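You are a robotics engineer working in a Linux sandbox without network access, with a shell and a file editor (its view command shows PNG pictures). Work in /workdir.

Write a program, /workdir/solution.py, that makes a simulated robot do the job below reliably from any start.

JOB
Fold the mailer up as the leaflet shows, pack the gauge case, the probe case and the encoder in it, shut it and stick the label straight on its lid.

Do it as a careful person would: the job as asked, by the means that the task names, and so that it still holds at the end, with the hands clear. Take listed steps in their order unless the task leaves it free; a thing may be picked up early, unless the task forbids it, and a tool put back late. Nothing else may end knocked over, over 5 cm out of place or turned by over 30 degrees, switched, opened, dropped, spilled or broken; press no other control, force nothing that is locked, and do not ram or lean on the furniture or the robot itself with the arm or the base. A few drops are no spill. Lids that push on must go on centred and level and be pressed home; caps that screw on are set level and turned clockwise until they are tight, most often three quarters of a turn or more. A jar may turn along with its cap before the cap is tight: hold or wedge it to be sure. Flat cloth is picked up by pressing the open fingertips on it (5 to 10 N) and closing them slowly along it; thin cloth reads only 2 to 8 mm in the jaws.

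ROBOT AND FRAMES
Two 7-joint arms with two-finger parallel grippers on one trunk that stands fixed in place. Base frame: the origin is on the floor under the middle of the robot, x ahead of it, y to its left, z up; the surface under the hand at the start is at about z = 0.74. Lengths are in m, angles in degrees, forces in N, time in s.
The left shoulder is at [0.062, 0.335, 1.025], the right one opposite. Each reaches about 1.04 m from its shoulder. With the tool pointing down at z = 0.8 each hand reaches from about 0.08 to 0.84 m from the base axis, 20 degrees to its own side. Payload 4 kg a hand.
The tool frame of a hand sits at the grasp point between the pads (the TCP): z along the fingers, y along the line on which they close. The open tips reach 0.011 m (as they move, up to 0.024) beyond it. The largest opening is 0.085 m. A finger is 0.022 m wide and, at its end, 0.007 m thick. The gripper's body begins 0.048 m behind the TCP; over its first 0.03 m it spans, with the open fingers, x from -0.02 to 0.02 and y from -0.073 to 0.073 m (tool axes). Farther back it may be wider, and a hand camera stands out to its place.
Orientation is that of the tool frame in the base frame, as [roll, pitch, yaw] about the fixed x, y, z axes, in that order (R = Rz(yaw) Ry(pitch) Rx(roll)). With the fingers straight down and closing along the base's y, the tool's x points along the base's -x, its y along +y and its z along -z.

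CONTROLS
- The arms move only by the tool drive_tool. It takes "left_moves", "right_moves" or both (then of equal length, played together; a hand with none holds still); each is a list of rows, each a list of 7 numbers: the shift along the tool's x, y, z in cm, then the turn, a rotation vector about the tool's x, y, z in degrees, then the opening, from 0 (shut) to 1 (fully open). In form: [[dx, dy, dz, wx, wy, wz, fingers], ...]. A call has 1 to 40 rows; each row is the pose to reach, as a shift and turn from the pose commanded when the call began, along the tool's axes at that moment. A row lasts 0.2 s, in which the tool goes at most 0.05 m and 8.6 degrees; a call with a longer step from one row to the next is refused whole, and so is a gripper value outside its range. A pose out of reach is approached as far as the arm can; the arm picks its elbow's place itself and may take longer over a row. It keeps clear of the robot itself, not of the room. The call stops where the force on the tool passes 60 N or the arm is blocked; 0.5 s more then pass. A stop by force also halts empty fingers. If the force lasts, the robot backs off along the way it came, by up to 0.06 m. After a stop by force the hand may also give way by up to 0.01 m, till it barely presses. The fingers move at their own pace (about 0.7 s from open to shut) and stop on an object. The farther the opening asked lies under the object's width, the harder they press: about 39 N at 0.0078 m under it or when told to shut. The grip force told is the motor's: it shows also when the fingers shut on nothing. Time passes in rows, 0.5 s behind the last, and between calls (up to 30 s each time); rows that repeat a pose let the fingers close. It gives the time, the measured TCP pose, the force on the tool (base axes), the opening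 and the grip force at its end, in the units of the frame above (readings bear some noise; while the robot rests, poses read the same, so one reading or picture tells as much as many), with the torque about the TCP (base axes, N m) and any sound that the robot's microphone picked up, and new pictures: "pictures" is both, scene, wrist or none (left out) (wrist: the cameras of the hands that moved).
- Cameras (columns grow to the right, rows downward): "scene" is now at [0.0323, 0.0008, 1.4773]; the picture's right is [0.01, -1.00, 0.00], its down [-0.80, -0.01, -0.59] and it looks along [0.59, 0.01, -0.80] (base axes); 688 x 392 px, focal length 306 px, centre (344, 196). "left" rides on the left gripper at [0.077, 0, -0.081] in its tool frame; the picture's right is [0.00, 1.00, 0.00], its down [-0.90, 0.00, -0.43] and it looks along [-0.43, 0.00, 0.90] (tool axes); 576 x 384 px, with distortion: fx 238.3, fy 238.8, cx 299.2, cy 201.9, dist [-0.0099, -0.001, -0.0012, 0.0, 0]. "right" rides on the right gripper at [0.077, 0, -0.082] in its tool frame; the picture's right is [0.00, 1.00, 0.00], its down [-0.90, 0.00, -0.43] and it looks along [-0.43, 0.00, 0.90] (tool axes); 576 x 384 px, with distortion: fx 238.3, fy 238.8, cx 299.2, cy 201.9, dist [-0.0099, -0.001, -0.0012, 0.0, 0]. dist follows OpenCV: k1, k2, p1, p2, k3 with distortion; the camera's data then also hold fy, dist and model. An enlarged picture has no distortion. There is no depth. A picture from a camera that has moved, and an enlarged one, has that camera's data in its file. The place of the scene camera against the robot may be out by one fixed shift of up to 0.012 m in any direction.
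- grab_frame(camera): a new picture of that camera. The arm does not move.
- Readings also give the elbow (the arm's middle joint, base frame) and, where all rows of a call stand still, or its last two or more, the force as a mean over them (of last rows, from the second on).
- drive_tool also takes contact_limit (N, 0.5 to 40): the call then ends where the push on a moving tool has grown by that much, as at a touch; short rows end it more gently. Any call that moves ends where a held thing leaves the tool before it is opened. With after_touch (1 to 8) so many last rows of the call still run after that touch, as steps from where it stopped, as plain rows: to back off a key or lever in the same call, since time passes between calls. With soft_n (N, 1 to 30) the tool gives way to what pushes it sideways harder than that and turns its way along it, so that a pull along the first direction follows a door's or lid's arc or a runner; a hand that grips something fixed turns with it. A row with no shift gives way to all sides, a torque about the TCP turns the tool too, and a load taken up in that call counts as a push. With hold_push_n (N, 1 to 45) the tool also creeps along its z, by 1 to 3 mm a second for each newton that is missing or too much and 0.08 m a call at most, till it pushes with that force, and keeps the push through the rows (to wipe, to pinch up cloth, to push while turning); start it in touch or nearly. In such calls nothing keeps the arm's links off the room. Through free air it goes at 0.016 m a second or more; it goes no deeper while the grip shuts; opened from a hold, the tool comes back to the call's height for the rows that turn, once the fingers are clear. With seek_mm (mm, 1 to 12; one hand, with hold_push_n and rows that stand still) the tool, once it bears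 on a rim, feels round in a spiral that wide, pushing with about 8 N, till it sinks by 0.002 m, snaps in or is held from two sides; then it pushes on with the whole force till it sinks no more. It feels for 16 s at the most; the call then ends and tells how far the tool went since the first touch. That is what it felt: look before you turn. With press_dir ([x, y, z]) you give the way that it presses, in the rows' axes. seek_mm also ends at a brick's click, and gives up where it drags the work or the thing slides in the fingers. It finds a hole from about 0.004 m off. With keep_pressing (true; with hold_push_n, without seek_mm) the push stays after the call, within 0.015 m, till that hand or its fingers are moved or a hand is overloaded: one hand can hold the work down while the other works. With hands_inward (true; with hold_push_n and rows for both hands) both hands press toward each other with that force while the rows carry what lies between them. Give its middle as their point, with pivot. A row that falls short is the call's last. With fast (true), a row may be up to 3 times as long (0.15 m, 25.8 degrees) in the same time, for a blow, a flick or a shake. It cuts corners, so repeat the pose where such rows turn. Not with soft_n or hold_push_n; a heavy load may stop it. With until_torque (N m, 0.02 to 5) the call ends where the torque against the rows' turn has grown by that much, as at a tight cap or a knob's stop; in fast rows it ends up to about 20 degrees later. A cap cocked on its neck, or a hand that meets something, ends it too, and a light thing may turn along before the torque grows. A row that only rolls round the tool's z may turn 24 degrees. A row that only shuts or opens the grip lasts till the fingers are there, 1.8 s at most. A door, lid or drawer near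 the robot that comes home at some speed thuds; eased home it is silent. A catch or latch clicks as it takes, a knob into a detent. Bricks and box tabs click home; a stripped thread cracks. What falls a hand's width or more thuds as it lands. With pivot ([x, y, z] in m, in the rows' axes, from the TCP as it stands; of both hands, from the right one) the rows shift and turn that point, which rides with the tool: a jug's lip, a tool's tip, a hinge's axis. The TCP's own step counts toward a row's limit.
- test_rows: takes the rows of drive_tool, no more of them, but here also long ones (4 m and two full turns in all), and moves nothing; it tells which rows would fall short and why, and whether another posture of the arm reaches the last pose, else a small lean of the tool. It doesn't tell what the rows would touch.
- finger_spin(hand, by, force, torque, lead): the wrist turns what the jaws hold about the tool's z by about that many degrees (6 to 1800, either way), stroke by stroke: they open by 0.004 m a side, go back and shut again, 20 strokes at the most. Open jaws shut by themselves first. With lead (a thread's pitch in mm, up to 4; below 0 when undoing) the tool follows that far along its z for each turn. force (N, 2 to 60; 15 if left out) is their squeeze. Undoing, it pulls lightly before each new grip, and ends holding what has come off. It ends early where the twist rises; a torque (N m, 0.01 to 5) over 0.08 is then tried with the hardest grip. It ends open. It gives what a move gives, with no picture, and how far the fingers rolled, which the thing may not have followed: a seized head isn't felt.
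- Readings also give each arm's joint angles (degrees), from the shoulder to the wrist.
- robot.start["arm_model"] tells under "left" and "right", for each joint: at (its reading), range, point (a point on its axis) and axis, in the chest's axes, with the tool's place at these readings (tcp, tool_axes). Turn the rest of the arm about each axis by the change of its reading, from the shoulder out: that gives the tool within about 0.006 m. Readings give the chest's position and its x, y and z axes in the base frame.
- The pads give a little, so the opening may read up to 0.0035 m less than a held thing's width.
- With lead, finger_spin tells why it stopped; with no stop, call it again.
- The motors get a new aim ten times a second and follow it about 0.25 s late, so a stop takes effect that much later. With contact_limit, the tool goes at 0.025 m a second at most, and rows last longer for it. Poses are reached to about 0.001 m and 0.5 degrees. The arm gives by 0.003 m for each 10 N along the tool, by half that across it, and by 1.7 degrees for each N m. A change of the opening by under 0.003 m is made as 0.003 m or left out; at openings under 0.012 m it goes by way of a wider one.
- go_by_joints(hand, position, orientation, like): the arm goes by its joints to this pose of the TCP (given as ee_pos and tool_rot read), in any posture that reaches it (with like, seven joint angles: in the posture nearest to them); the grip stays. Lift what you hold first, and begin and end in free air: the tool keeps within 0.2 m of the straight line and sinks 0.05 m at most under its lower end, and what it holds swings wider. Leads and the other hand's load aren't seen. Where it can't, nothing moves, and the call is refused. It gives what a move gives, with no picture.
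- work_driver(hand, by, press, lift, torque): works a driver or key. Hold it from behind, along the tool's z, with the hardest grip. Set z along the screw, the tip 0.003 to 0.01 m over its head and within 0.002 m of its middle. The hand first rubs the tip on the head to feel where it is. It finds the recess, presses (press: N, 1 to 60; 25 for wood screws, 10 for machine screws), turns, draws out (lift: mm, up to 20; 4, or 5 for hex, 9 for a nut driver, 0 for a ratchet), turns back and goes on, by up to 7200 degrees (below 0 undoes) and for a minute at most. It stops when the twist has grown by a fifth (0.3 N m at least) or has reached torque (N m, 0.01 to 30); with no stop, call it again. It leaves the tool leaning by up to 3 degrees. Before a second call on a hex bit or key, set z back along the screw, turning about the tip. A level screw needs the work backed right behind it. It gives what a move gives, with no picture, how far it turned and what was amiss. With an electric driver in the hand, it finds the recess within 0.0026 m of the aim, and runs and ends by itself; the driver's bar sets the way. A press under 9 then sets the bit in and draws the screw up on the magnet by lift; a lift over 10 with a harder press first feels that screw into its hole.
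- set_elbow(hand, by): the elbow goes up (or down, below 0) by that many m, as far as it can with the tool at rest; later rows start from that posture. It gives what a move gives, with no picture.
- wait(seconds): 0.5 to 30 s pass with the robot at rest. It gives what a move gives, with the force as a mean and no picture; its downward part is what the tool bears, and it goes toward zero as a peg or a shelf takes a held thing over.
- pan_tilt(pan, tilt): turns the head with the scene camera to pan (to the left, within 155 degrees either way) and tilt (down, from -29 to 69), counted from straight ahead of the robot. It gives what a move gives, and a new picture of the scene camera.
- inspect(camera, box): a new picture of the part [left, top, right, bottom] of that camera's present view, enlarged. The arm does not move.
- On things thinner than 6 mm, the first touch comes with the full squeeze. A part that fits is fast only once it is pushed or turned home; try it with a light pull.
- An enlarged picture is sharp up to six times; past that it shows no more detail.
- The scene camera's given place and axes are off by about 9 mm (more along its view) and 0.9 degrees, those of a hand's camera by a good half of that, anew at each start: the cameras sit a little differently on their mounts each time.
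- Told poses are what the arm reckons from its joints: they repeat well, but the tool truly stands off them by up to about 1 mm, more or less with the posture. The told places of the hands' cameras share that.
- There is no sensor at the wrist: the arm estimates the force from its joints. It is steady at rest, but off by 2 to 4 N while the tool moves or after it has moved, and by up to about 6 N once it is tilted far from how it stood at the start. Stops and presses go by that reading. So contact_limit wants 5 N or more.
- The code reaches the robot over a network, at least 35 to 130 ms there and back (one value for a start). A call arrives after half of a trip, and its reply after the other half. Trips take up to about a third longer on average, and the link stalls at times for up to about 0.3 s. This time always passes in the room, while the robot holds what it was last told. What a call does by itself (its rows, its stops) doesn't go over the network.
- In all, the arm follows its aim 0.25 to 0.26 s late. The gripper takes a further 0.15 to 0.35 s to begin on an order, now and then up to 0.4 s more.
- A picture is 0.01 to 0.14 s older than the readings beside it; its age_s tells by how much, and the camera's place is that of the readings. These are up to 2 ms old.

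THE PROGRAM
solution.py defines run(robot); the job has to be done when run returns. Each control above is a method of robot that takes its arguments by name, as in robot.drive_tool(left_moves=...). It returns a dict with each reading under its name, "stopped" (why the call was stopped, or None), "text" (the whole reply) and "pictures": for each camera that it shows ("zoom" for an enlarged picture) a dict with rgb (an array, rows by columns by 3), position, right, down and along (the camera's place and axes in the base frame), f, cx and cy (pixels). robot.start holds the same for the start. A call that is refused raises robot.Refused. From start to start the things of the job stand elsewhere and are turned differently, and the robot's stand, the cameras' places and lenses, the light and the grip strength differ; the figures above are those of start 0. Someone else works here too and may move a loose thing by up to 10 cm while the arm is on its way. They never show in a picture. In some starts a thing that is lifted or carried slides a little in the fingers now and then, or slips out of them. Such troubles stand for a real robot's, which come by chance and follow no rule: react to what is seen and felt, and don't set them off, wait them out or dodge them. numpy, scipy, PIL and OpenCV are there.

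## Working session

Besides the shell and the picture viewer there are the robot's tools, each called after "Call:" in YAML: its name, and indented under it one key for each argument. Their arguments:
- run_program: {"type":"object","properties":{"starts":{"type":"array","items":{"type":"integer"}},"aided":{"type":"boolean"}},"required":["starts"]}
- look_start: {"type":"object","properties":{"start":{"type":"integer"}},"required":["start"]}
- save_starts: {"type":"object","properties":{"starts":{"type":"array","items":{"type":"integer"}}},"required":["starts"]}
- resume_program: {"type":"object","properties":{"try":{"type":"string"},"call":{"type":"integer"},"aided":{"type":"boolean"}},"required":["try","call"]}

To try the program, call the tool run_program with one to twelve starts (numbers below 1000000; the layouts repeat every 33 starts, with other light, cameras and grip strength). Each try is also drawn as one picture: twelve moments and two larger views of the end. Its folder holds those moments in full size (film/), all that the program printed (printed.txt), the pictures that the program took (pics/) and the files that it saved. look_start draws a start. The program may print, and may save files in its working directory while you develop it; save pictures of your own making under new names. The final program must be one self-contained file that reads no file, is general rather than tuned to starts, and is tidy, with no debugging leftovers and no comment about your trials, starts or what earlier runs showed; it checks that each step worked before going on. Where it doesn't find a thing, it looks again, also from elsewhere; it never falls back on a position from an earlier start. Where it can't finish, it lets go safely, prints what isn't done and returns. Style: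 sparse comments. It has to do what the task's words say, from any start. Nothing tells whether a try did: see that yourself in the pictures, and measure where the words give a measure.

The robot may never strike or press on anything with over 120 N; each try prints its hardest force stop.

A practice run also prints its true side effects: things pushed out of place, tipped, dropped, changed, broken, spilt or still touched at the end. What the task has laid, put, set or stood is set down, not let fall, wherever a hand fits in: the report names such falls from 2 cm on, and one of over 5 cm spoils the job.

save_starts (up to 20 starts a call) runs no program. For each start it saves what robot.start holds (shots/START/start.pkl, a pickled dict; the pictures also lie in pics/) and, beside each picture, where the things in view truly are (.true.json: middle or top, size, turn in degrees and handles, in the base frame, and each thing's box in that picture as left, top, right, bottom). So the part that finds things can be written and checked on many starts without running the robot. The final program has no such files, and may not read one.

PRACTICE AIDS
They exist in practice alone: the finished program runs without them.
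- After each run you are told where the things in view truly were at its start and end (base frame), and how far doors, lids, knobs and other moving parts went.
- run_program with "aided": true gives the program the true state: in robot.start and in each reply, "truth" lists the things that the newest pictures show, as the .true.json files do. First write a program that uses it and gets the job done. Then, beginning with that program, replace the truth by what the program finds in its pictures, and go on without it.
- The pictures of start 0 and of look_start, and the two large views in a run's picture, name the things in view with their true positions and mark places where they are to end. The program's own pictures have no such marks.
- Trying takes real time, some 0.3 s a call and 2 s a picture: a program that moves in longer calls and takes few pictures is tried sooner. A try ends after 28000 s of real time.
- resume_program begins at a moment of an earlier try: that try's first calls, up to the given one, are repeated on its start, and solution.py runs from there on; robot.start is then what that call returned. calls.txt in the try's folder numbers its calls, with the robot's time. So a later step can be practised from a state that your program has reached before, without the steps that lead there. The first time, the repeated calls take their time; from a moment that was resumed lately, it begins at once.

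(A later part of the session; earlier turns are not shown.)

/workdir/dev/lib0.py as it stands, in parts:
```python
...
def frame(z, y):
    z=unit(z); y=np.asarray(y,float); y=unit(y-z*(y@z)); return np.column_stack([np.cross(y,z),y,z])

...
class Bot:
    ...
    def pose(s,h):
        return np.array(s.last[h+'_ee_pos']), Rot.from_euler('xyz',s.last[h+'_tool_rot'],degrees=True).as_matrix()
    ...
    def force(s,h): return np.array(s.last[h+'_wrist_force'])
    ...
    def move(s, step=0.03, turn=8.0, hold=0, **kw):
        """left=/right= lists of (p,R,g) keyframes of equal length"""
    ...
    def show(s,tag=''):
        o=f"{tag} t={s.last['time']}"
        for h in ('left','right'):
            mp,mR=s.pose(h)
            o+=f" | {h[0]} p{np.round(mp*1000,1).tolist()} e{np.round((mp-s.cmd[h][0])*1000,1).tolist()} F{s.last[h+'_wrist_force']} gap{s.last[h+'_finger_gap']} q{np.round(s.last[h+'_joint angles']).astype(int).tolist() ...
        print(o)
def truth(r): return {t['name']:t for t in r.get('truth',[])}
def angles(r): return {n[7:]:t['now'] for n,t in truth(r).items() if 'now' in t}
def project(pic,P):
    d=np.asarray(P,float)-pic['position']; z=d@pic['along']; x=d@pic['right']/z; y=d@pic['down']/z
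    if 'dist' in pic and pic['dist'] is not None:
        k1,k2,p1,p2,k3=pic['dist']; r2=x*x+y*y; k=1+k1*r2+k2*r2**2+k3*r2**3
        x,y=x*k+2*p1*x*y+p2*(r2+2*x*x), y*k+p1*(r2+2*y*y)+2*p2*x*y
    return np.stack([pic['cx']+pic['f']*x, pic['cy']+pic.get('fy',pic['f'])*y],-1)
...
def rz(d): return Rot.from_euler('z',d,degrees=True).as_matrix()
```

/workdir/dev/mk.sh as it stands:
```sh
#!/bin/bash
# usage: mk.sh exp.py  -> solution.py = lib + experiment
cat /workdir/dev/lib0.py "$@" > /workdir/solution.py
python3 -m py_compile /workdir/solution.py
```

View /tmp/a.png

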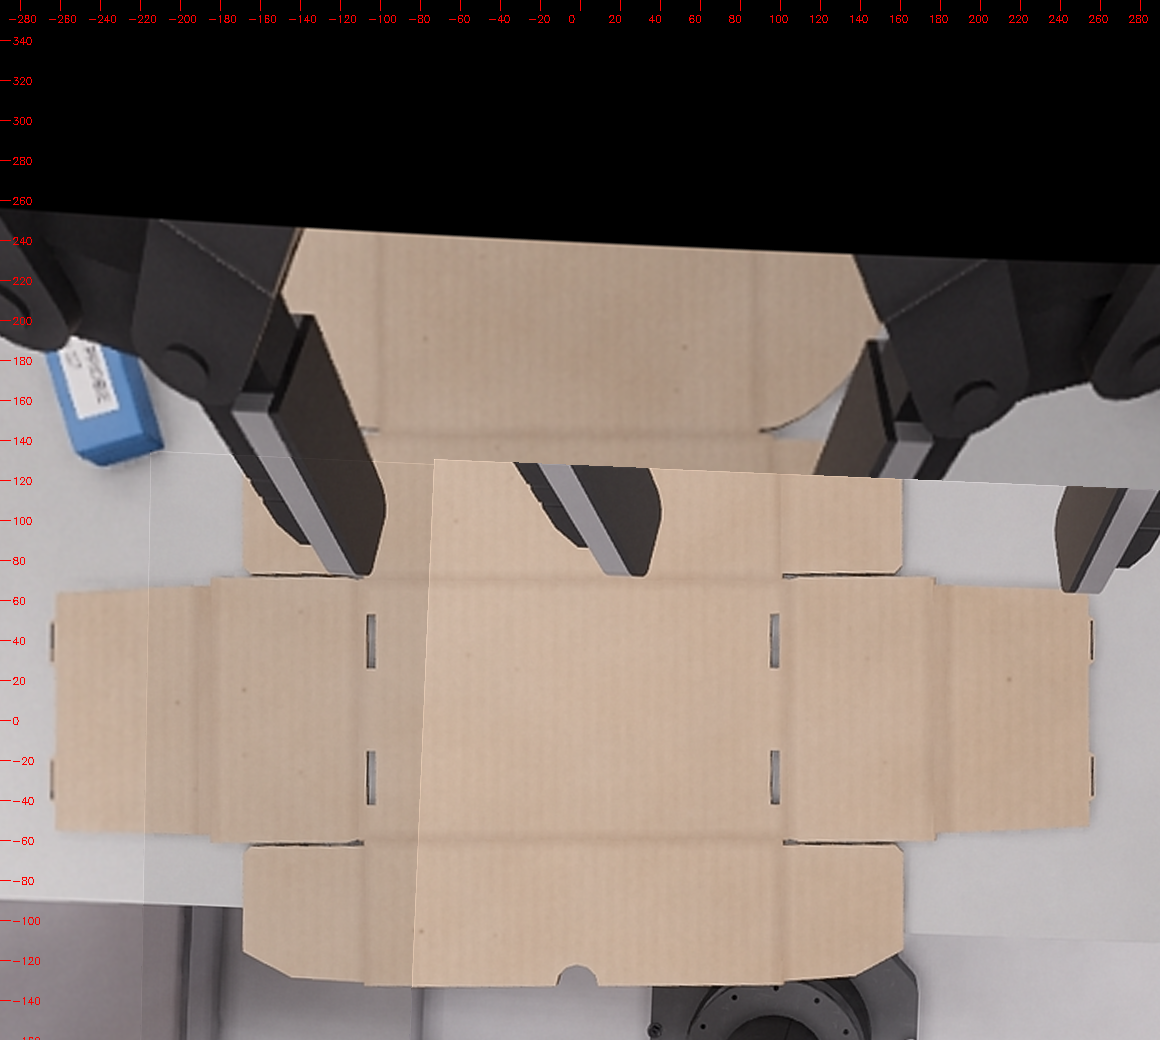

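View /tmp/b.png

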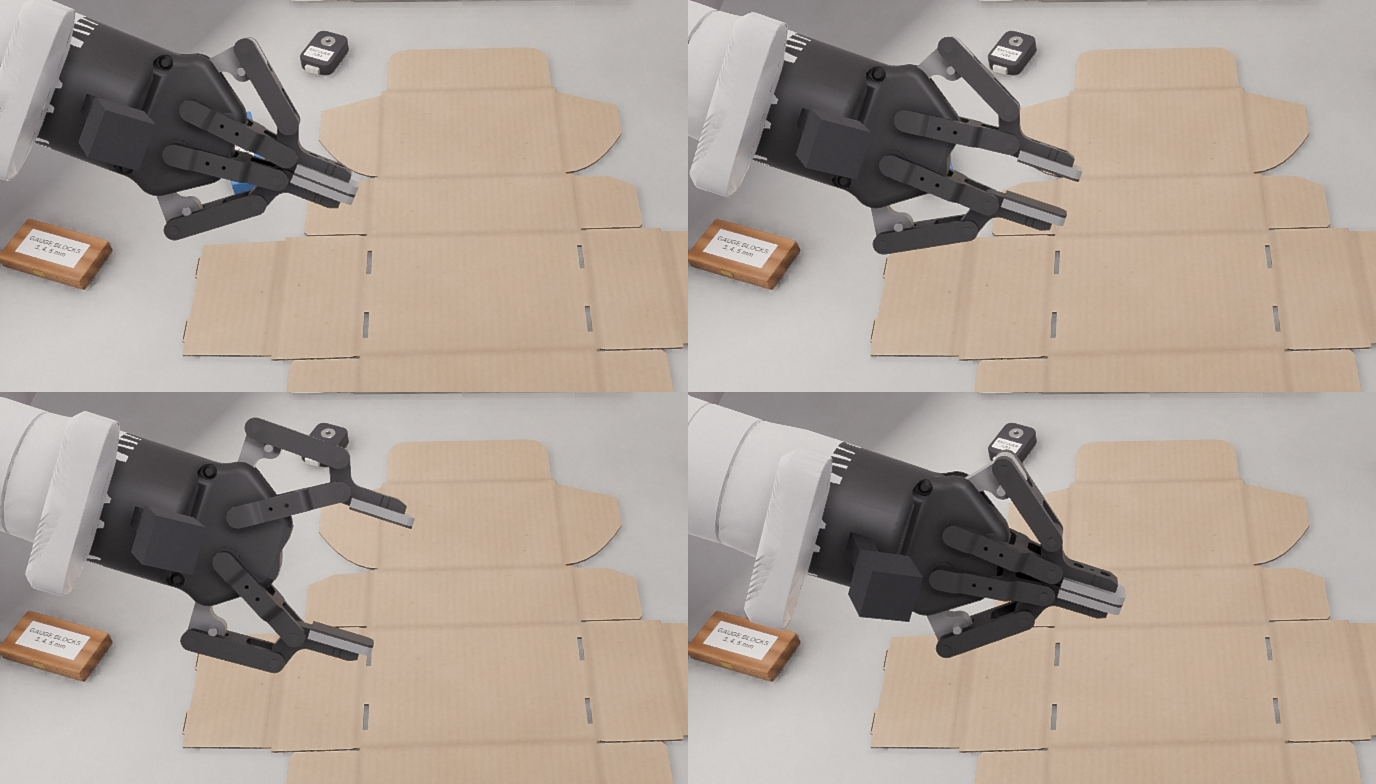

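```bash
cd /workdir; cat >> dev/lib0.py <<'EOF'
TIP=0.024
class Box:
    def __init__(s,c,yaw): s.c=np.array([c[0],c[1],0.74]); s.yaw=yaw; s.M=rz(yaw)
    def P(s,X,Y,Z): return s.c+s.M@np.array([X,Y,Z])/1000
    def D(s,*v): return s.M@np.array(v,float)
    def loc(s,p): return s.M.T@(np.asarray(p)-s.c)*1000
    def tip(s,pos,z,y,g=0.,off=(0,0,TIP)):
        R=frame(s.D(*z),s.D(*y)); return (s.P(*pos)-R@np.array(off),R,g)
def box_from_truth(r):
    T=truth(r); m=T['mailer']; a=m['yaw']
    if 'mailer right inner wall' in T and 'mailer left inner wall' in T and abs(T['mailer right outer wall']['now'])<2 and abs(T['mailer left outer wall']['now'])<2:
        v=np.array(T['mailer right inner wall']['pivot'])-T['mailer left inner wall']['pivot']; a=np.degrees(np.arctan2(v[1],v[0]))
    return Box(m['centre'],a)
def look(b,tag='',cam='scene'):
    r=b.r.grab_frame(camera=cam); T=truth(r); m=T.get('mailer',{})
    print('  ',tag,m.get('centre'),m.get('yaw'),m.get('tilt'),{k:v for k,v in angles(r).items() if abs(v)>0.5}); return r
def sd(a): return np.sin(np.radians(a))
def cd(a): return np.cos(np.radians(a))
EOF
cat > dev/e2.py <<'EOF'
def run(robot):
    b=Bot(robot); B=box_from_truth(robot.start); print(B.c,B.yaw)
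    # left presses on base
    zl=(sd(25),0,-cd(25)); yl=(-1,0,0)
    b.move(left=B.tip((-60,45,60),zl,yl), right=B.tip((272,0,60),(0,0,-1),(-1,0,0)),step=0.045); b.show()
    r=b.move(left=B.tip((-60,45,15),zl,yl),right=B.tip((272,0,15),(0,0,-1),(-1,0,0)),hold=2); b.show()
    r=b.move(left=B.tip((-60,45,-5),zl,yl),step=0.002,contact_limit=8); b.show('touch'); print(r['text'][:300]); print(B.loc(b.pose('left')[0]+b.pose('left')[1]@[0,0,TIP]))
    r=b.move(left=(b.cmd['left'][0]-[0,0,0.003],),hold=3); b.show('press')
    for z in (4,3,2,1,0,-1,-2):
        b.move(right=B.tip((275,0,z),(0,0,-1),(-1,0,0)),hold=2); print(z,B.loc(b.pose('right')[0]+b.pose('right')[1]@[0,0,TIP]).round(1),b.force('right'))
    for x in (275,272,271,270,269,268,267):
        b.move(right=B.tip((x,0,0.5),(0,0,-1),(-1,0,0)),hold=2); print(x,B.loc(b.pose('right')[0]+b.pose('right')[1]@[0,0,TIP]).round(1),b.force('right'),b.force('left'))
    look(b)
    for a in (2,5,10,15,20,30):
        r0=267-7.5-108.4
        b.move(right=B.tip((108.4+r0*cd(a)+7.5,0,0.5+r0*sd(a)),(0,0,-1),(-1,0,0)),step=0.004,hold=2); print(a,b.force('right'),b.force('left'))
        look(b,a)
    b.move(right=B.tip((290,0,80),(0,0,-1),(-1,0,0))); look(b,'released')
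EOF
dev/mk.sh dev/e2.py
```

```text
(no output)
```

Call:
run_program:
  starts: [9]
  aided: true

```text
start 9: the program ran to its end; ended at 36 s after 33 calls; force stops 0; side effects: pk mailer is still touched; picture: runs/004_start9/film.png
truly, at the start (base frame, m): mailer middle [0.535, 0.012, 0.741], turned -88.0 degrees; gauge case middle [0.569, 0.414, 0.748], turned -107.0 degrees; mailer inside top [0.539, 0.012, 0.743], turned -88.0 degrees; probe case middle [0.703, 0.259, 0.748], turned -161.0 degrees; encoder middle [0.857, 0.192, 0.748], turned 159.0 degrees; label middle [0.756, -0.344, 0.815], turned -51.0 degrees; mailer right front ear middle [0.438, -0.128, 0.741], turned to -0.0 degrees (shut 90.0, open 0.0); mailer left front ear middle [0.427, 0.142, 0.741], turned to -0.0 degrees (shut 90.0, open 0.0); mailer right wall top middle [0.543, -0.175, 0.741], turned to 0.0 degrees (shut 90.0, open 0.0); mailer right outer wall middle [0.541, -0.134, 0.741], turned to -0.0 degrees (shut 90.0, open 0.0); mailer right inner wall middle [0.545, -0.215, 0.741], turned to 0.0 degrees (shut 90.0, open 0.0); mailer left wall top middle [0.527, 0.198, 0.741], turned to 0.0 degrees (shut 90.0, open 0.0); mailer left inner wall middle [0.525, 0.239, 0.741], turned to 0.0 degrees (shut 90.0, open 0.0); mailer left outer wall middle [0.529, 0.157, 0.741], turned to -0.0 degrees (shut 90.0, open 0.0); mailer front wall middle [0.431, 0.007, 0.741], turned to 0.0 degrees (shut 90.0, open 0.0); mailer right back ear middle [0.643, -0.119, 0.741], turned to 0.0 degrees (shut 90.0, open 0.0)
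truly, at the end (base frame, m): mailer middle [0.536, 0.013, 0.741], turned -88.0 degrees; gauge case middle [0.569, 0.414, 0.748], turned -107.0 degrees; mailer inside top [0.54, 0.013, 0.743], turned -88.0 degrees; probe case middle [0.703, 0.259, 0.748], turned -161.0 degrees; encoder middle [0.857, 0.192, 0.748], turned 159.0 degrees; label middle [0.756, -0.344, 0.815], turned -51.0 degrees; mailer left back ear middle [0.633, 0.152, 0.742], turned to 0.0 degrees (shut 90.0, open 0.0); mailer left outer wall middle [0.53, 0.159, 0.742], turned to 0.0 degrees (shut 90.0, open 0.0); mailer back wall middle [0.64, 0.017, 0.741], turned to 0.0 degrees (shut 90.0, open 0.0); mailer right inner wall middle [0.545, -0.214, 0.742], turned to -0.5 degrees (shut 90.0, open 0.0); mailer left wall top middle [0.528, 0.2, 0.742], turned to -0.0 degrees (shut 90.0, open 0.0); mailer right wall top middle [0.543, -0.174, 0.742], turned to -0.4 degrees (shut 90.0, open 0.0); mailer left front ear middle [0.427, 0.144, 0.742], turned to 0.0 degrees (shut 90.0, open 0.0); mailer left inner wall middle [0.526, 0.24, 0.742], turned to -0.0 degrees (shut 90.0, open 0.0); mailer front wall middle [0.432, 0.009, 0.742], turned to 0.0 degrees (shut 90.0, open 0.0); mailer left lid wing middle [0.737, 0.147, 0.742], turned to 0.0 degrees (shut 90.0, open 0.0)
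truly, parts that move: mailer right front ear turns from 90 (shut) to 0 (open) degrees: -0 at the start, -0 to -0 on the way, -0 at the end; mailer left front ear turns from 90 (shut) to 0 (open) degrees: -0 at the start, -0 to -0 on the way, 0 at the end; mailer right wall top turns from 90 (shut) to 0 (open) degrees: 0 at the start, -0.4 to 6.4 on the way, -0.4 at the end; mailer right outer wall turns from 90 (shut) to 0 (open) degrees: -0 at the start, -0 to 8.3 on the way, 0.4 at the end; mailer right inner wall turns from 90 (shut) to 0 (open) degrees: 0 at the start, -0.5 to 6 on the way, -0.5 at the end; mailer left wall top turns from 90 (shut) to 0 (open) degrees: 0 at the start, 0 to 0 on the way, -0 at the end; mailer left inner wall turns from 90 (shut) to 0 (open) degrees: 0 at the start, 0 to 0 on the way, -0 at the end; mailer left outer wall turns from 90 (shut) to 0 (open) degrees: -0 at the start, -0 to -0 on the way, 0 at the end
ed in row 9 (left hand): the force on the tool changed by as much as was asked; the commanded pose now lies on the row's line, as far along as the tool got err mm [-0.2  0.3  9.3]
touch t=6.0 | l p[576.8, 84.3, 766.1] e[0.0, 0.0, 0.0] F[-0.5, 0.5, 1.0] gap0.0 q[-8, 58, -36, 89, 11, 33, 157] | r p[546.3, -259.3, 778.8] e[-0.1, 0.5, -0.2] F[-0.7, 0.1, 0.9] gap0.0 q[-11, 48, -31, 96, 33, 45, 147]
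time: 6.0
left_ee_pos: [0.5768, 0.0843, 0.7661]
left_tool_rot: [-155.0, 0.0, -177.6]
left_wrist_force: [-0.5, 0.5, 1.0]
left_moment: [-0.26, -0.06, -0.02]
left_finger_gap: 0.0
left_grip_force: 30.2
left_joint angles: [-8.0, 57.5, -36.4, 89.2, 10.8, 33.0, 157.0]
left_elbow: [0.4081, 0.3859, 1.2541]
r
[-60.33471639  44.80255965   4.34861311]
press t=7.4 | l p[576.8, 84.3, 765.7] e[0.0, 0.0, 2.6] F[-1.6, 0.8, 4.2] gap0.0 q[-8, 58, -36, 89, 11, 33, 157] | r p[546.3, -259.3, 778.8] e[-0.1, 0.5, -0.2] F[-0.7, 0.1, 1.0] gap0.0 q[-11, 48, -31, 96, 33, 45, 147]
4 [274.2  -0.    3.5] [-0.1  0.8  0.6]
3 [274.6  -0.5   2.3] [0.3 0.3 1.1]
2 [274.5  -0.5   1.5] [0.  0.3 1.2]
1 [274.5  -0.4   0.6] [0.2 0.1 2. ]
0 [274.5   0.5   0.4] [-0.4  0.1  3.5]
-1 [274.4   0.5   0.3] [-0.2  0.   4.5]
-2 [274.4   0.5   0.3] [-0.8 -0.1  6.5]
275 [274.5   0.3   0.4] [-0.1  0.2  2. ] [-1.6  0.8  4.4]
272 [2.716e+02 2.000e-01 4.000e-01] [ 0.5 -1.7  0.7] [-1.5  0.8  4.4]
271 [2.705e+02 2.000e-01 5.000e-01] [ 0.4 -1.8 -0.2] [-1.4  0.7  4.4]
270 [269.8  -0.    0.7] [ 0.1 -1.5 -0.1] [-1.5  0.7  4.4]
269 [ 2.696e+02 -1.000e-01  7.000e-01] [ 0.4 -3.5 -0.1] [-1.4  0.7  4.4]
268 [ 2.691e+02 -1.000e-01  3.000e-01] [ 0.2 -4.2  0.1] [-1.4  0.9  4.3]
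267 [268.7  -0.4   0.3] [-0.1 -4.6 -0.1] [-1.3  1.2  4.3]
    [0.535, 0.012, 0.741] -88.0 0 {}
2 [-0.8 -2.9 -0.6] [-1.2  1.4  4.4]
   2 [0.535, 0.013, 0.741] -88.0 0 {'right inner wall': 0.7, 'right wall top': 0.8, 'right outer wall': 1.0}
5 [-1.3 -3.6 -0.6] [-1.2  1.6  4.3]
   5 [0.535, 0.013, 0.741] -88.0 0 {'right inner wall': 2.1, 'right wall top': 2.2, 'right outer wall': 2.5}
10 [ 0.2 -3.  -1.9] [-1.1  1.6  4.4]
   10 [0.535, 0.013, 0.741] -88.0 0 {'right inner wall': 4.2, 'right wall top': 4.6, 'right outer wall': 5.3}
15 [-1.3 -2.  -1.6] [-0.9  1.5  4.3]
   15 [0.536, 0.013, 0.741] -88.0 0 {'right inner wall': 6.0, 'right wall top': 6.4, 'right outer wall': 8.3}
20 [-0.2  0.7 -0.3] [-0.9  1.6  4.4]
   20 [0.536, 0.013, 0.741] -88.0 0 {}
30 [ 0.1 -0.3 -0.9] [-0.8  1.5  4.2]
   30 [0.536, 0.013, 0.741] -88.0 0 {}
   released [0.536, 0.013, 0.741] -88.0 0 {}
```

```bash
cd /workdir; cat $(ls -d runs/* | tail -1)/printed.txt
```

```text
[0.535 0.012 0.74 ] -87.58897025338877
 t=2.2 | l p[577.2, 83.6, 822.0] e[0.2, -0.4, 0.2] F[-0.8, -1.1, 0.9] gap0.0 q[-8, 51, -36, 88, 6, 39, 159] | r p[546.7, -259.6, 823.6] e[0.3, 0.2, -0.4] F[-0.4, 0.1, 1.1] gap0.0 q[-12, 44, -33, 94, 30, 51, 149]
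 t=3.6 | l p[576.9, 83.7, 776.9] e[-0.1, -0.3, 0.1] F[-0.9, 0.5, -0.5] gap0.0 q[-8, 56, -37, 89, 10, 34, 157] | r p[546.4, -259.3, 778.5] e[-0.0, 0.5, -0.5] F[-0.8, 0.0, 0.3] gap0.0 q[-11, 48, -31, 96, 33, 45, 147]
  !! left stopped stopped in row 9 (left hand): the force on the tool changed by as much as was asked; the commanded pose now lies on the row's line, as far along as the tool got err mm [-0.2  0.3  9.3]
touch t=6.0 | l p[576.8, 84.3, 766.1] e[0.0, 0.0, 0.0] F[-0.5, 0.5, 1.0] gap0.0 q[-8, 58, -36, 89, 11, 33, 157] | r p[546.3, -259.3, 778.8] e[-0.1, 0.5, -0.2] F[-0.7, 0.1, 0.9] gap0.0 q[-11, 48, -31, 96, 33, 45, 147]
time: 6.0
left_ee_pos: [0.5768, 0.0843, 0.7661]
left_tool_rot: [-155.0, 0.0, -177.6]
left_wrist_force: [-0.5, 0.5, 1.0]
left_moment: [-0.26, -0.06, -0.02]
left_finger_gap: 0.0
left_grip_force: 30.2
left_joint angles: [-8.0, 57.5, -36.4, 89.2, 10.8, 33.0, 157.0]
left_elbow: [0.4081, 0.3859, 1.2541]
r
[-60.33471639  44.80255965   4.34861311]
press t=7.4 | l p[576.8, 84.3, 765.7] e[0.0, 0.0, 2.6] F[-1.6, 0.8, 4.2] gap0.0 q[-8, 58, -36, 89, 11, 33, 157] | r p[546.3, -259.3, 778.8] e[-0.1, 0.5, -0.2] F[-0.7, 0.1, 1.0] gap0.0 q[-11, 48, -31, 96, 33, 45, 147]
4 [274.2  -0.    3.5] [-0.1  0.8  0.6]
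3 [274.6  -0.5   2.3] [0.3 0.3 1.1]
2 [274.5  -0.5   1.5] [0.  0.3 1.2]
1 [274.5  -0.4   0.6] [0.2 0.1 2. ]
0 [274.5   0.5   0.4] [-0.4  0.1  3.5]
-1 [274.4   0.5   0.3] [-0.2  0.   4.5]
-2 [274.4   0.5   0.3] [-0.8 -0.1  6.5]
275 [274.5   0.3   0.4] [-0.1  0.2  2. ] [-1.6  0.8  4.4]
272 [2.716e+02 2.000e-01 4.000e-01] [ 0.5 -1.7  0.7] [-1.5  0.8  4.4]
271 [2.705e+02 2.000e-01 5.000e-01] [ 0.4 -1.8 -0.2] [-1.4  0.7  4.4]
270 [269.8  -0.    0.7] [ 0.1 -1.5 -0.1] [-1.5  0.7  4.4]
269 [ 2.696e+02 -1.000e-01  7.000e-01] [ 0.4 -3.5 -0.1] [-1.4  0.7  4.4]
268 [ 2.691e+02 -1.000e-01  3.000e-01] [ 0.2 -4.2  0.1] [-1.4  0.9  4.3]
267 [268.7  -0.4   0.3] [-0.1 -4.6 -0.1] [-1.3  1.2  4.3]
    [0.535, 0.012, 0.741] -88.0 0 {}
2 [-0.8 -2.9 -0.6] [-1.2  1.4  4.4]
   2 [0.535, 0.013, 0.741] -88.0 0 {'right inner wall': 0.7, 'right wall top': 0.8, 'right outer wall': 1.0}
5 [-1.3 -3.6 -0.6] [-1.2  1.6  4.3]
   5 [0.535, 0.013, 0.741] -88.0 0 {'right inner wall': 2.1, 'right wall top': 2.2, 'right outer wall': 2.5}
10 [ 0.2 -3.  -1.9] [-1.1  1.6  4.4]
   10 [0.535, 0.013, 0.741] -88.0 0 {'right inner wall': 4.2, 'right wall top': 4.6, 'right outer wall': 5.3}
15 [-1.3 -2.  -1.6] [-0.9  1.5  4.3]
   15 [0.536, 0.013, 0.741] -88.0 0 {'right inner wall': 6.0, 'right wall top': 6.4, 'right outer wall': 8.3}
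20 [-0.2  0.7 -0.3] [-0.9  1.6  4.4]
   20 [0.536, 0.013, 0.741] -88.0 0 {}
30 [ 0.1 -0.3 -0.9] [-0.8  1.5  4.2]
   30 [0.536, 0.013, 0.741] -88.0 0 {}
   released [0.536, 0.013, 0.741] -88.0 0 {}
```

```bash
cd /workdir; cat > dev/e3.py <<'EOF'
def run(robot):
    b=Bot(robot); B=box_from_truth(robot.start)
    zl=(sd(30),0,-cd(30)); yl=(-1,0,0)
    def fw(a,r=55,d=0):
        # fingertip behind the front wall at fold angle a
        t=np.interp(a,[-20,30,90,150,180],[65,55,25,0,-10])
        z=np.array([0,sd(t),-cd(t)]); n=np.array([0,sd(a),cd(a)]); u=np.array([0,-cd(a),sd(a)])
        x=np.array([0,-cd(t),-sd(t)])
        c=np.array([30,-66.4,1.5])+u*r-n*(1.5+d+11*abs(x@n))
        return B.tip(c,z,(-1,0,0))
    b.move(left=B.tip((-80,55,60),zl,yl), right=B.tip((30,-170,60),(0,sd(65),-cd(65)),(-1,0,0)),step=0.045)
    b.move(left=B.tip((-80,55,10),zl,yl), right=B.tip((30,-170,-20),(0,sd(65),-cd(65)),(-1,0,0)))
    b.move(left=B.tip((-80,55,-2),zl,yl),step=0.004,hold=2); b.show()
    b.move(right=fw(0,r=62,d=8)); look(b,'under')
    a0=0
    for a in (20,40,60,90,110,130,150,170):
        b.move(right=[fw(x,r=62 if x<30 else 55) for x in np.arange(a0,a+1,10)],hold=2); f=b.force('right'),b.last['right_moment']
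        r=b.r.grab_frame(camera='scene'); A=angles(r).get('front wall'); 
        back=max(0,a-75)
        b.move(right=[fw(x,r=62 if x<30 else 55,d=3) for x in np.arange(a,back-1,-10)],hold=1)
        r=b.r.grab_frame(camera='scene'); A2=angles(r).get('front wall'); f2=b.force('right')
        b.r.wait(seconds=10); r=b.r.grab_frame(camera='scene'); A3=angles(r).get('front wall')
        print(a,'held',A,f,'backed to',back,A2,f2,'later',A3,truth(r).get('mailer',{}).get('centre'))
        a0=back
    b.r.wait(seconds=30); look(b); b.r.wait(seconds=30); look(b)
EOF
dev/mk.sh dev/e3.py
```

```text
(no output)
```

Call:
run_program:
  starts: [9]
  aided: true

```text
start 9: the program ran to its end; ended at 196 s after 57 calls; force stops 0; side effects: pk mailer is still touched; picture: runs/005_start9/film.png
truly, at the start (base frame, m): mailer middle [0.535, 0.012, 0.741], turned -88.0 degrees; gauge case middle [0.569, 0.414, 0.748], turned -107.0 degrees; mailer inside top [0.539, 0.012, 0.743], turned -88.0 degrees; probe case middle [0.703, 0.259, 0.748], turned -161.0 degrees; encoder middle [0.857, 0.192, 0.748], turned 159.0 degrees; label middle [0.756, -0.344, 0.815], turned -51.0 degrees; mailer right front ear middle [0.438, -0.128, 0.741], turned to -0.0 degrees (shut 90.0, open 0.0); mailer left front ear middle [0.427, 0.142, 0.741], turned to -0.0 degrees (shut 90.0, open 0.0); mailer right wall top middle [0.543, -0.175, 0.741], turned to 0.0 degrees (shut 90.0, open 0.0); mailer right outer wall middle [0.541, -0.134, 0.741], turned to -0.0 degrees (shut 90.0, open 0.0); mailer right inner wall middle [0.545, -0.215, 0.741], turned to 0.0 degrees (shut 90.0, open 0.0); mailer left wall top middle [0.527, 0.198, 0.741], turned to 0.0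 degrees (shut 90.0, open 0.0); mailer left inner wall middle [0.525, 0.239, 0.741], turned to 0.0 degrees (shut 90.0, open 0.0); mailer left outer wall middle [0.529, 0.157, 0.741], turned to -0.0 degrees (shut 90.0, open 0.0); mailer front wall middle [0.431, 0.007, 0.741], turned to 0.0 degrees (shut 90.0, open 0.0); mailer right back ear middle [0.643, -0.119, 0.741], turned to 0.0 degrees (shut 90.0, open 0.0)
truly, at the end (base frame, m): mailer middle [0.556, 0.005, 0.741], turned -76.0 degrees; gauge case middle [0.569, 0.414, 0.748], turned -107.0 degrees; mailer inside top [0.56, 0.006, 0.743], turned -76.0 degrees; probe case middle [0.703, 0.259, 0.748], turned -161.0 degrees; encoder middle [0.857, 0.193, 0.748], turned 160.0 degrees; label middle [0.756, -0.344, 0.815], turned -51.0 degrees; mailer front wall middle [0.458, -0.019, 0.755], turned to 21.3 degrees (shut 90.0, open 0.0); mailer left back ear middle [0.624, 0.161, 0.742], turned to 0.2 degrees (shut 90.0, open 0.0); mailer left outer wall middle [0.522, 0.147, 0.742], turned to 0.3 degrees (shut 90.0, open 0.0); mailer back wall middle [0.658, 0.03, 0.741], turned to 0.0 degrees (shut 90.0, open 0.0); mailer left wall top middle [0.512, 0.187, 0.742], turned to -0.1 degrees (shut 90.0, open 0.0); mailer right front ear middle [0.491, -0.15, 0.755], turned to -0.1 degrees (shut 90.0, open 0.0); mailer left inner wall middle [0.503, 0.226, 0.742], turned to -0.0 degrees (shut 90.0, open 0.0); mailer left front ear middle [0.427, 0.113, 0.755], turned to -0.1 degrees (shut 90.0, open 0.0); mailer left lid wing middle [0.728, 0.176, 0.742], turned to 0.1 degrees (shut 90.0, open 0.0); mailer lid middle [0.757, 0.054, 0.742], turned to -0.0 degrees (shut 90.0, open 0.0)
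truly, parts that move: mailer right front ear turns from 90 (shut) to 0 (open) degrees: -0 at the start, -0.1 to -0 on the way, -0.1 at the end; mailer left front ear turns from 90 (shut) to 0 (open) degrees: -0 at the start, -0.1 to -0 on the way, -0.1 at the end; mailer right wall top turns from 90 (shut) to 0 (open) degrees: 0 at the start, 0 to 0 on the way, 0 at the end; mailer right outer wall turns from 90 (shut) to 0 (open) degrees: -0 at the start, -0 to -0 on the way, 0 at the end; mailer right inner wall turns from 90 (shut) to 0 (open) degrees: 0 at the start, 0 to 0 on the way, 0 at the end; mailer left wall top turns from 90 (shut) to 0 (open) degrees: 0 at the start, -0.1 to 0 on the way, -0.1 at the end; mailer left inner wall turns from 90 (shut) to 0 (open) degrees: 0 at the start, 0 to 0 on the way, -0 at the end; mailer left outer wall turns from 90 (shut) to 0 (open) degrees: -0 at the start, -0 to 2.4 on the way, 0.3 at the end
 t=6.5 | l p[585.9, 106.1, 764.5] e[-0.2, -0.1, 5.7] F[-2.2, 1.6, 11.7] gap0.0 q[-18, 63, -46, 89, 19, 34, 157] | r p[344.6, -25.8, 730.0] e[-0.1, 0.2, -0.1] F[-1.5, 0.0, 3.5] gap0.0 q[77, 74, -15, 128, 104, 84, -18]
   under [0.535, 0.011, 0.741] -87.0 0 {'front wall': 0.6}
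20 held 8.0 (array([-1.5, -0.4, -1.7]), [-0.3, -0.21, -0.14]) backed to 0 3.7 [-1.7  0.4  3. ] later 3.7 [0.537, 0.011, 0.742]
40 held 11.4 (array([-5. , -1. , -0.2]), [-0.47, -0.05, -0.05]) backed to 0 2.0 [-2.   0.1  2.4] later 1.9 [0.541, 0.009, 0.742]
60 held 14.9 (array([-6.5, -2.5, -2.3]), [-0.22, -0.57, -0.03]) backed to 0 1.3 [-2.2  0.8  2.2] later 1.2 [0.546, 0.007, 0.741]
90 held 50.1 (array([-5.9, -1.5, -0.9]), [-0.27, -0.39, 0.09]) backed to 15 21.5 [-0.2  0.3  2.1] later 21.4 [0.557, 0.006, 0.741]
110 held 21.4 (array([-1.2, -0.7,  0.1]), [0.0, -0.17, 0.12]) backed to 35 21.4 [-1.5  0.3  2.4] later 21.4 [0.557, 0.006, 0.741]
130 held 21.4 (array([-1.8,  0.1,  1.2]), [-0.16, -0.43, 0.21]) backed to 55 21.4 [-0.9  1.   1.9] later 21.4 [0.557, 0.005, 0.741]
150 held 21.4 (array([-1.3,  0.4,  1.5]), [-0.24, -0.39, 0.08]) backed to 75 21.4 [-0.5  0.1  1.8] later 21.4 [0.557, 0.005, 0.741]
170 held 21.4 (array([-1. , -0.8,  1.8]), [0.0, -0.22, 0.1]) backed to 95 21.4 [-0.5 -0.7  0.8] later 21.4 [0.557, 0.005, 0.741]
    [0.556, 0.005, 0.741] -76.0 0 {'front wall': 21.4}
    [0.556, 0.005, 0.741] -76.0 0 {'front wall': 21.3}
```

```bash
cd /workdir; cat > dev/e3.py <<'EOF'
def run(robot):
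    b=Bot(robot); B=box_from_truth(robot.start)
    zl=(sd(40),0,-cd(40)); yl=(-1,0,0)
    def fw(a,s=12,d=0,L=75):
        e=np.interp(a,[-20,10,60,90,180],[25,25,60,70,95])
        z=np.array([0,cd(e),-sd(e)]); m=np.array([0,sd(e),cd(e)])
        n=np.array([0,sd(a),cd(a)]); u=np.array([0,-cd(a),sd(a)])
        H=np.array([-25,-66.4,1.5])-n*(1.5+d)
        corner=H+L*u+s*z if e>=a else H+(L-s)*u
        return B.tip(corner-11*m,z,(-1,0,0))
    b.move(left=B.tip((-30,55,60),zl,yl), right=B.tip((30,-170,60),(0,sd(65),-cd(65)),(-1,0,0)),step=0.045)
    b.move(left=B.tip((-30,55,12),zl,yl), right=B.tip((-25,-170,-20),(0,sd(65),-cd(65)),(-1,0,0)))
    b.move(left=B.tip((-30,55,-6),zl,yl),step=0.004,hold=2); b.show()
    b.move(right=fw(0,d=8)); look(b,'under')
    a0=0
    for a in (40,70,90,110,130,150,170):
        b.move(right=[fw(x) for x in np.arange(a0,a+1,10)],hold=2); f=b.force('right'),b.last['right_moment']
        r=b.r.grab_frame(camera='scene'); A=angles(r).get('front wall'); 
        back=max(0,a-70)
        b.move(right=[fw(x,d=3) for x in np.arange(a,back-1,-10)],hold=1)
        r=b.r.grab_frame(camera='scene'); A2=angles(r).get('front wall'); f2=b.force('right')
        print(a,'held',A,f,'backed to',back,A2,f2,truth(r).get('mailer',{}).get('centre'))
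        a0=back
    b.r.wait(seconds=30); look(b); b.r.wait(seconds=30); look(b)
EOF
dev/mk.sh dev/e3.py
```

```text
(no output)
```

Call:
run_program:
  starts: [9]
  aided: true

```text
start 9: the program ran to its end; ended at 108 s after 37 calls; force stops 0; side effects: pk mailer is still touched; pk mailer front is still touched; picture: runs/006_start9/film.png
truly, at the start (base frame, m): mailer middle [0.535, 0.012, 0.741], turned -88.0 degrees; gauge case middle [0.569, 0.414, 0.748], turned -107.0 degrees; mailer inside top [0.539, 0.012, 0.743], turned -88.0 degrees; probe case middle [0.703, 0.259, 0.748], turned -161.0 degrees; encoder middle [0.857, 0.192, 0.748], turned 159.0 degrees; label middle [0.756, -0.344, 0.815], turned -51.0 degrees; mailer right front ear middle [0.438, -0.128, 0.741], turned to -0.0 degrees (shut 90.0, open 0.0); mailer left front ear middle [0.427, 0.142, 0.741], turned to -0.0 degrees (shut 90.0, open 0.0); mailer right wall top middle [0.543, -0.175, 0.741], turned to 0.0 degrees (shut 90.0, open 0.0); mailer right outer wall middle [0.541, -0.134, 0.741], turned to -0.0 degrees (shut 90.0, open 0.0); mailer right inner wall middle [0.545, -0.215, 0.741], turned to 0.0 degrees (shut 90.0, open 0.0); mailer left wall top middle [0.527, 0.198, 0.741], turned to 0.0 degrees (shut 90.0, open 0.0); mailer left inner wall middle [0.525, 0.239, 0.741], turned to 0.0 degrees (shut 90.0, open 0.0); mailer left outer wall middle [0.529, 0.157, 0.741], turned to -0.0 degrees (shut 90.0, open 0.0); mailer front wall middle [0.431, 0.007, 0.741], turned to 0.0 degrees (shut 90.0, open 0.0); mailer right back ear middle [0.643, -0.119, 0.741], turned to 0.0 degrees (shut 90.0, open 0.0)
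truly, at the end (base frame, m): mailer middle [0.542, 0.011, 0.741], turned -88.0 degrees; gauge case middle [0.569, 0.414, 0.748], turned -107.0 degrees; mailer inside top [0.546, 0.011, 0.743], turned -88.0 degrees; probe case middle [0.703, 0.259, 0.748], turned -161.0 degrees; encoder middle [0.857, 0.192, 0.748], turned 159.0 degrees; label middle [0.756, -0.344, 0.815], turned -51.0 degrees; mailer front wall middle [0.476, 0.008, 0.779], turned to 89.9 degrees (shut 90.0, open 0.0); mailer back wall middle [0.646, 0.015, 0.742], turned to 0.1 degrees (shut 90.0, open 0.0); mailer left back ear middle [0.639, 0.15, 0.742], turned to 0.5 degrees (shut 90.0, open 0.0); mailer left front ear middle [0.453, 0.137, 0.778], turned to -33.8 degrees (shut 90.0, open 0.0); mailer left outer wall middle [0.536, 0.157, 0.742], turned to 0.5 degrees (shut 90.0, open 0.0); mailer left wall top middle [0.534, 0.198, 0.742], turned to -0.1 degrees (shut 90.0, open 0.0); mailer lid middle [0.748, 0.019, 0.742], turned to -0.1 degrees (shut 90.0, open 0.0); mailer right front ear middle [0.464, -0.122, 0.778], turned to -33.8 degrees (shut 90.0, open 0.0); mailer left lid wing middle [0.744, 0.145, 0.742], turned to 0.0 degrees (shut 90.0, open 0.0); mailer left inner wall middle [0.533, 0.238, 0.742], turned to -0.1 degrees (shut 90.0, open 0.0)
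truly, parts that move: mailer right front ear turns from 90 (shut) to 0 (open) degrees: -0 at the start, -70.4 to -0 on the way, -33.8 at the end; mailer left front ear turns from 90 (shut) to 0 (open) degrees: -0 at the start, -70.4 to -0 on the way, -33.8 at the end; mailer right wall top turns from 90 (shut) to 0 (open) degrees: 0 at the start, 0 to 0 on the way, 0 at the end; mailer right outer wall turns from 90 (shut) to 0 (open) degrees: -0 at the start, -0 to 0.2 on the way, 0.2 at the end; mailer right inner wall turns from 90 (shut) to 0 (open) degrees: 0 at the start, 0 to 0 on the way, 0 at the end; mailer left wall top turns from 90 (shut) to 0 (open) degrees: 0 at the start, -0.1 to 0 on the way, -0.1 at the end; mailer left inner wall turns from 90 (shut) to 0 (open) degrees: 0 at the start, -0.1 to 0 on the way, -0.1 at the end; mailer left outer wall turns from 90 (shut) to 0 (open) degrees: -0 at the start, -0 to 1.6 on the way, 0.5 at the end
 t=7.3 | l p[588.2, 59.9, 763.6] e[0.2, 0.2, 11.2] F[-5.4, 4.1, 18.0] gap0.0 q[-21, 71, -55, 89, 21, 30, 158] | r p[341.5, 28.7, 730.5] e[-0.9, -0.2, 0.4] F[-2.6, 0.4, 2.7] gap0.0 q[77, 72, -16, 119, 101, 81, -7]
   under [0.535, 0.012, 0.741] -88.0 0 {}
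40 held 14.3 (array([-5.5, -1. , -1.9]), [-0.2, -0.32, -0.05]) backed to 0 1.0 [-1.8  0.9  2.7] [0.537, 0.011, 0.741]
70 held 53.6 (array([-4.3,  0.3, -1.1]), [-0.26, -0.23, -0.05]) backed to 0 24.7 [-2.2  0.3  3.2] [0.538, 0.01, 0.741]
90 held 85.2 (array([-5.3, -1.4,  0.9]), [-0.05, -0.24, -0.04]) backed to 20 41.8 [-1.1  0.4  2.4] [0.538, 0.01, 0.741]
110 held 106.2 (array([-4.7,  1.3,  3.7]), [-0.29, -0.3, 0.08]) backed to 40 53.4 [-1.5  0.1  1.5] [0.538, 0.01, 0.741]
130 held 126.3 (array([-3.8, -1. ,  3.6]), [0.08, -0.41, 0.22]) backed to 60 64.5 [-0.3 -1.2  1.1] [0.538, 0.01, 0.741]
150 held 143.1 (array([-8.1, -3.1,  9.2]), [-0.05, -0.29, 0.14]) backed to 80 74.1 [-0.4  0.5  1. ] [0.538, 0.01, 0.741]
170 held 159.6 (array([-4.5, -0.5, 14.8]), [-0.01, -0.38, 0.25]) backed to 100 89.9 [0.3 0.  0. ] [0.542, 0.011, 0.741]
    [0.542, 0.011, 0.741] -88.0 0 {'front wall': 89.9, 'left front ear': -33.8, 'right front ear': -33.8}
    [0.542, 0.011, 0.741] -88.0 0 {'front wall': 89.9, 'left front ear': -33.8, 'right front ear': -33.8}
```

```bash
cd /workdir
cat > dev/kin.py <<'EOF'
class Chain:
    """forward and inverse kinematics of one arm, in the base frame"""
    def __init__(s, start, hand):
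        m=start['arm_model'][hand]; C=np.array(start['chest axes']).T; o=np.array(start['chest position'])
        s.q0=np.radians(m['at']); s.lim=np.radians(m['range']); s.pt=np.array(m['point'])@C.T+o
        s.ax=np.array(m['axis'])@C.T; s.ax/=np.linalg.norm(s.ax,axis=1)[:,None]
        s.tcp=C@m['tcp']+o; s.R0=Rot.from_matrix(C@np.array(m['tool_axes']).T).as_matrix()
        s.K=np.array([[[0,-z,y],[z,0,-x],[-y,x,0]] for x,y,z in s.ax]); s.K2=s.K@s.K
    def fk(s,q):
        q=np.atleast_2d(q); n=len(q); R=np.tile(np.eye(3),(n,1,1)); t=np.zeros((n,3)); P=[];A=[]
        for i in range(7):
            P.append(R@s.pt[i]+t); A.append(R@s.ax[i]); d=(q[:,i]-s.q0[i])[:,None,None]
            R=R@(np.eye(3)+np.sin(d)*s.K[i]+(1-np.cos(d))*s.K2[i]); t=P[-1]-R@s.pt[i]
        return R@s.tcp+t, R@s.R0, np.stack(P,1), np.stack(A,1)
EOF
cat > /tmp/k.py <<'EOF'
import sys,json; sys.path.insert(0,'/workdir/dev')
from lib0 import *
exec(open('/workdir/dev/kin.py').read())
st=pickle.load(open('shots/9/start.pkl','rb'))
print(st['left_joint angles'],st['right_joint angles'])
for h in ('left','right'):
    c=Chain(st,h); p,R,P,A=c.fk(np.zeros(7)); print(h,p.round(4),R.round(3)); print(P.round(4)); print(A.round(3))
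c=Chain(st,'left')
for q in ([-55, 45, -73, 107, -23, 58, 152],[-51, 51, -77, 118, -34, 39, 164]):
    p,R,P,A=c.fk(np.radians(q)); print(p.round(3),P[0,3].round(3))
tiles=[]
for s in range(20):
    st=pickle.load(open(f'shots/{s}/start.pkl','rb')); pic=st['pictures']['scene']
    xs=np.arange(1.25,0.2,-0.004); ys=np.arange(0.85,-0.75,-0.004); Y,X=np.meshgrid(ys,xs)
    uv=project(pic,np.stack([X,Y,0*X+0.74],-1)).astype(np.float32)
    im=cv2.remap(pic['rgb'],uv[...,0],uv[...,1],cv2.INTER_LINEAR)
    for x in (0.4,0.6,0.8,1.0): cv2.line(im,(0,int((1.25-x)/.004)),(400,int((1.25-x)/.004)),(255,0,0) if x==.4 else (90,90,255))
    for y in (-.4,0,.4,.6): cv2.line(im,(int((.85-y)/.004),0),(int((.85-y)/.004),300),(255,0,0) if y==0 else (90,90,255))
    cv2.putText(im,str(s),(5,20),0,0.7,(255,255,0),2); tiles.append(im)
cv2.imwrite('/tmp/a.png',np.vstack([np.hstack(tiles[i*4:i*4+4]) for i in range(5)])[...,::-1])
EOF
python3 /tmp/k.py
```

```text
[-3.0, 11.9, -29.2, 90.0, 5.9, 79.6, 153.2] [-7.2, 18.7, -43.8, 86.8, 13.1, 79.6, 142.6]
left [[0.06   0.3288 2.0694]] [[[-1. -0. -0.]
  [ 0. -1.  0.]
  [-0.  0.  1.]]]
[[[0.06   0.33   0.8964]
  [0.06   0.3354 1.0248]
  [0.06   0.3418 1.2352]
  [0.06   0.3354 1.4456]
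  [0.06   0.3291 1.654 ]
  [0.0599 0.3288 1.7599]
  [0.06   0.3287 1.9274]]]
[[[ 0.  0. -1.]
  [-0.  1.  0.]
  [-0. -0.  1.]
  [ 0.  1.  0.]
  [ 0. -0.  1.]
  [ 0.  1. -0.]
  [-0.  0.  1.]]]
right [[ 0.0599 -0.3287  2.0695]] [[[-1. -0. -0.]
  [ 0. -1.  0.]
  [-0.  0.  1.]]]
[[[ 0.06   -0.33    0.8964]
  [ 0.06   -0.3353  1.0248]
  [ 0.06   -0.3418  1.2352]
  [ 0.06   -0.3353  1.4456]
  [ 0.06   -0.3289  1.654 ]
  [ 0.06   -0.3288  1.76  ]
  [ 0.06   -0.3287  1.9275]]]
[[[ 0.  0.  1.]
  [-0.  1.  0.]
  [ 0. -0. -1.]
  [ 0.  1.  0.]
  [ 0.  0. -1.]
  [ 0.  1.  0.]
  [ 0. -0. -1.]]]
[[0.402 0.136 1.058]] [0.22  0.576 1.327]
[[0.384 0.064 1.056]] [0.255 0.588 1.294]
```

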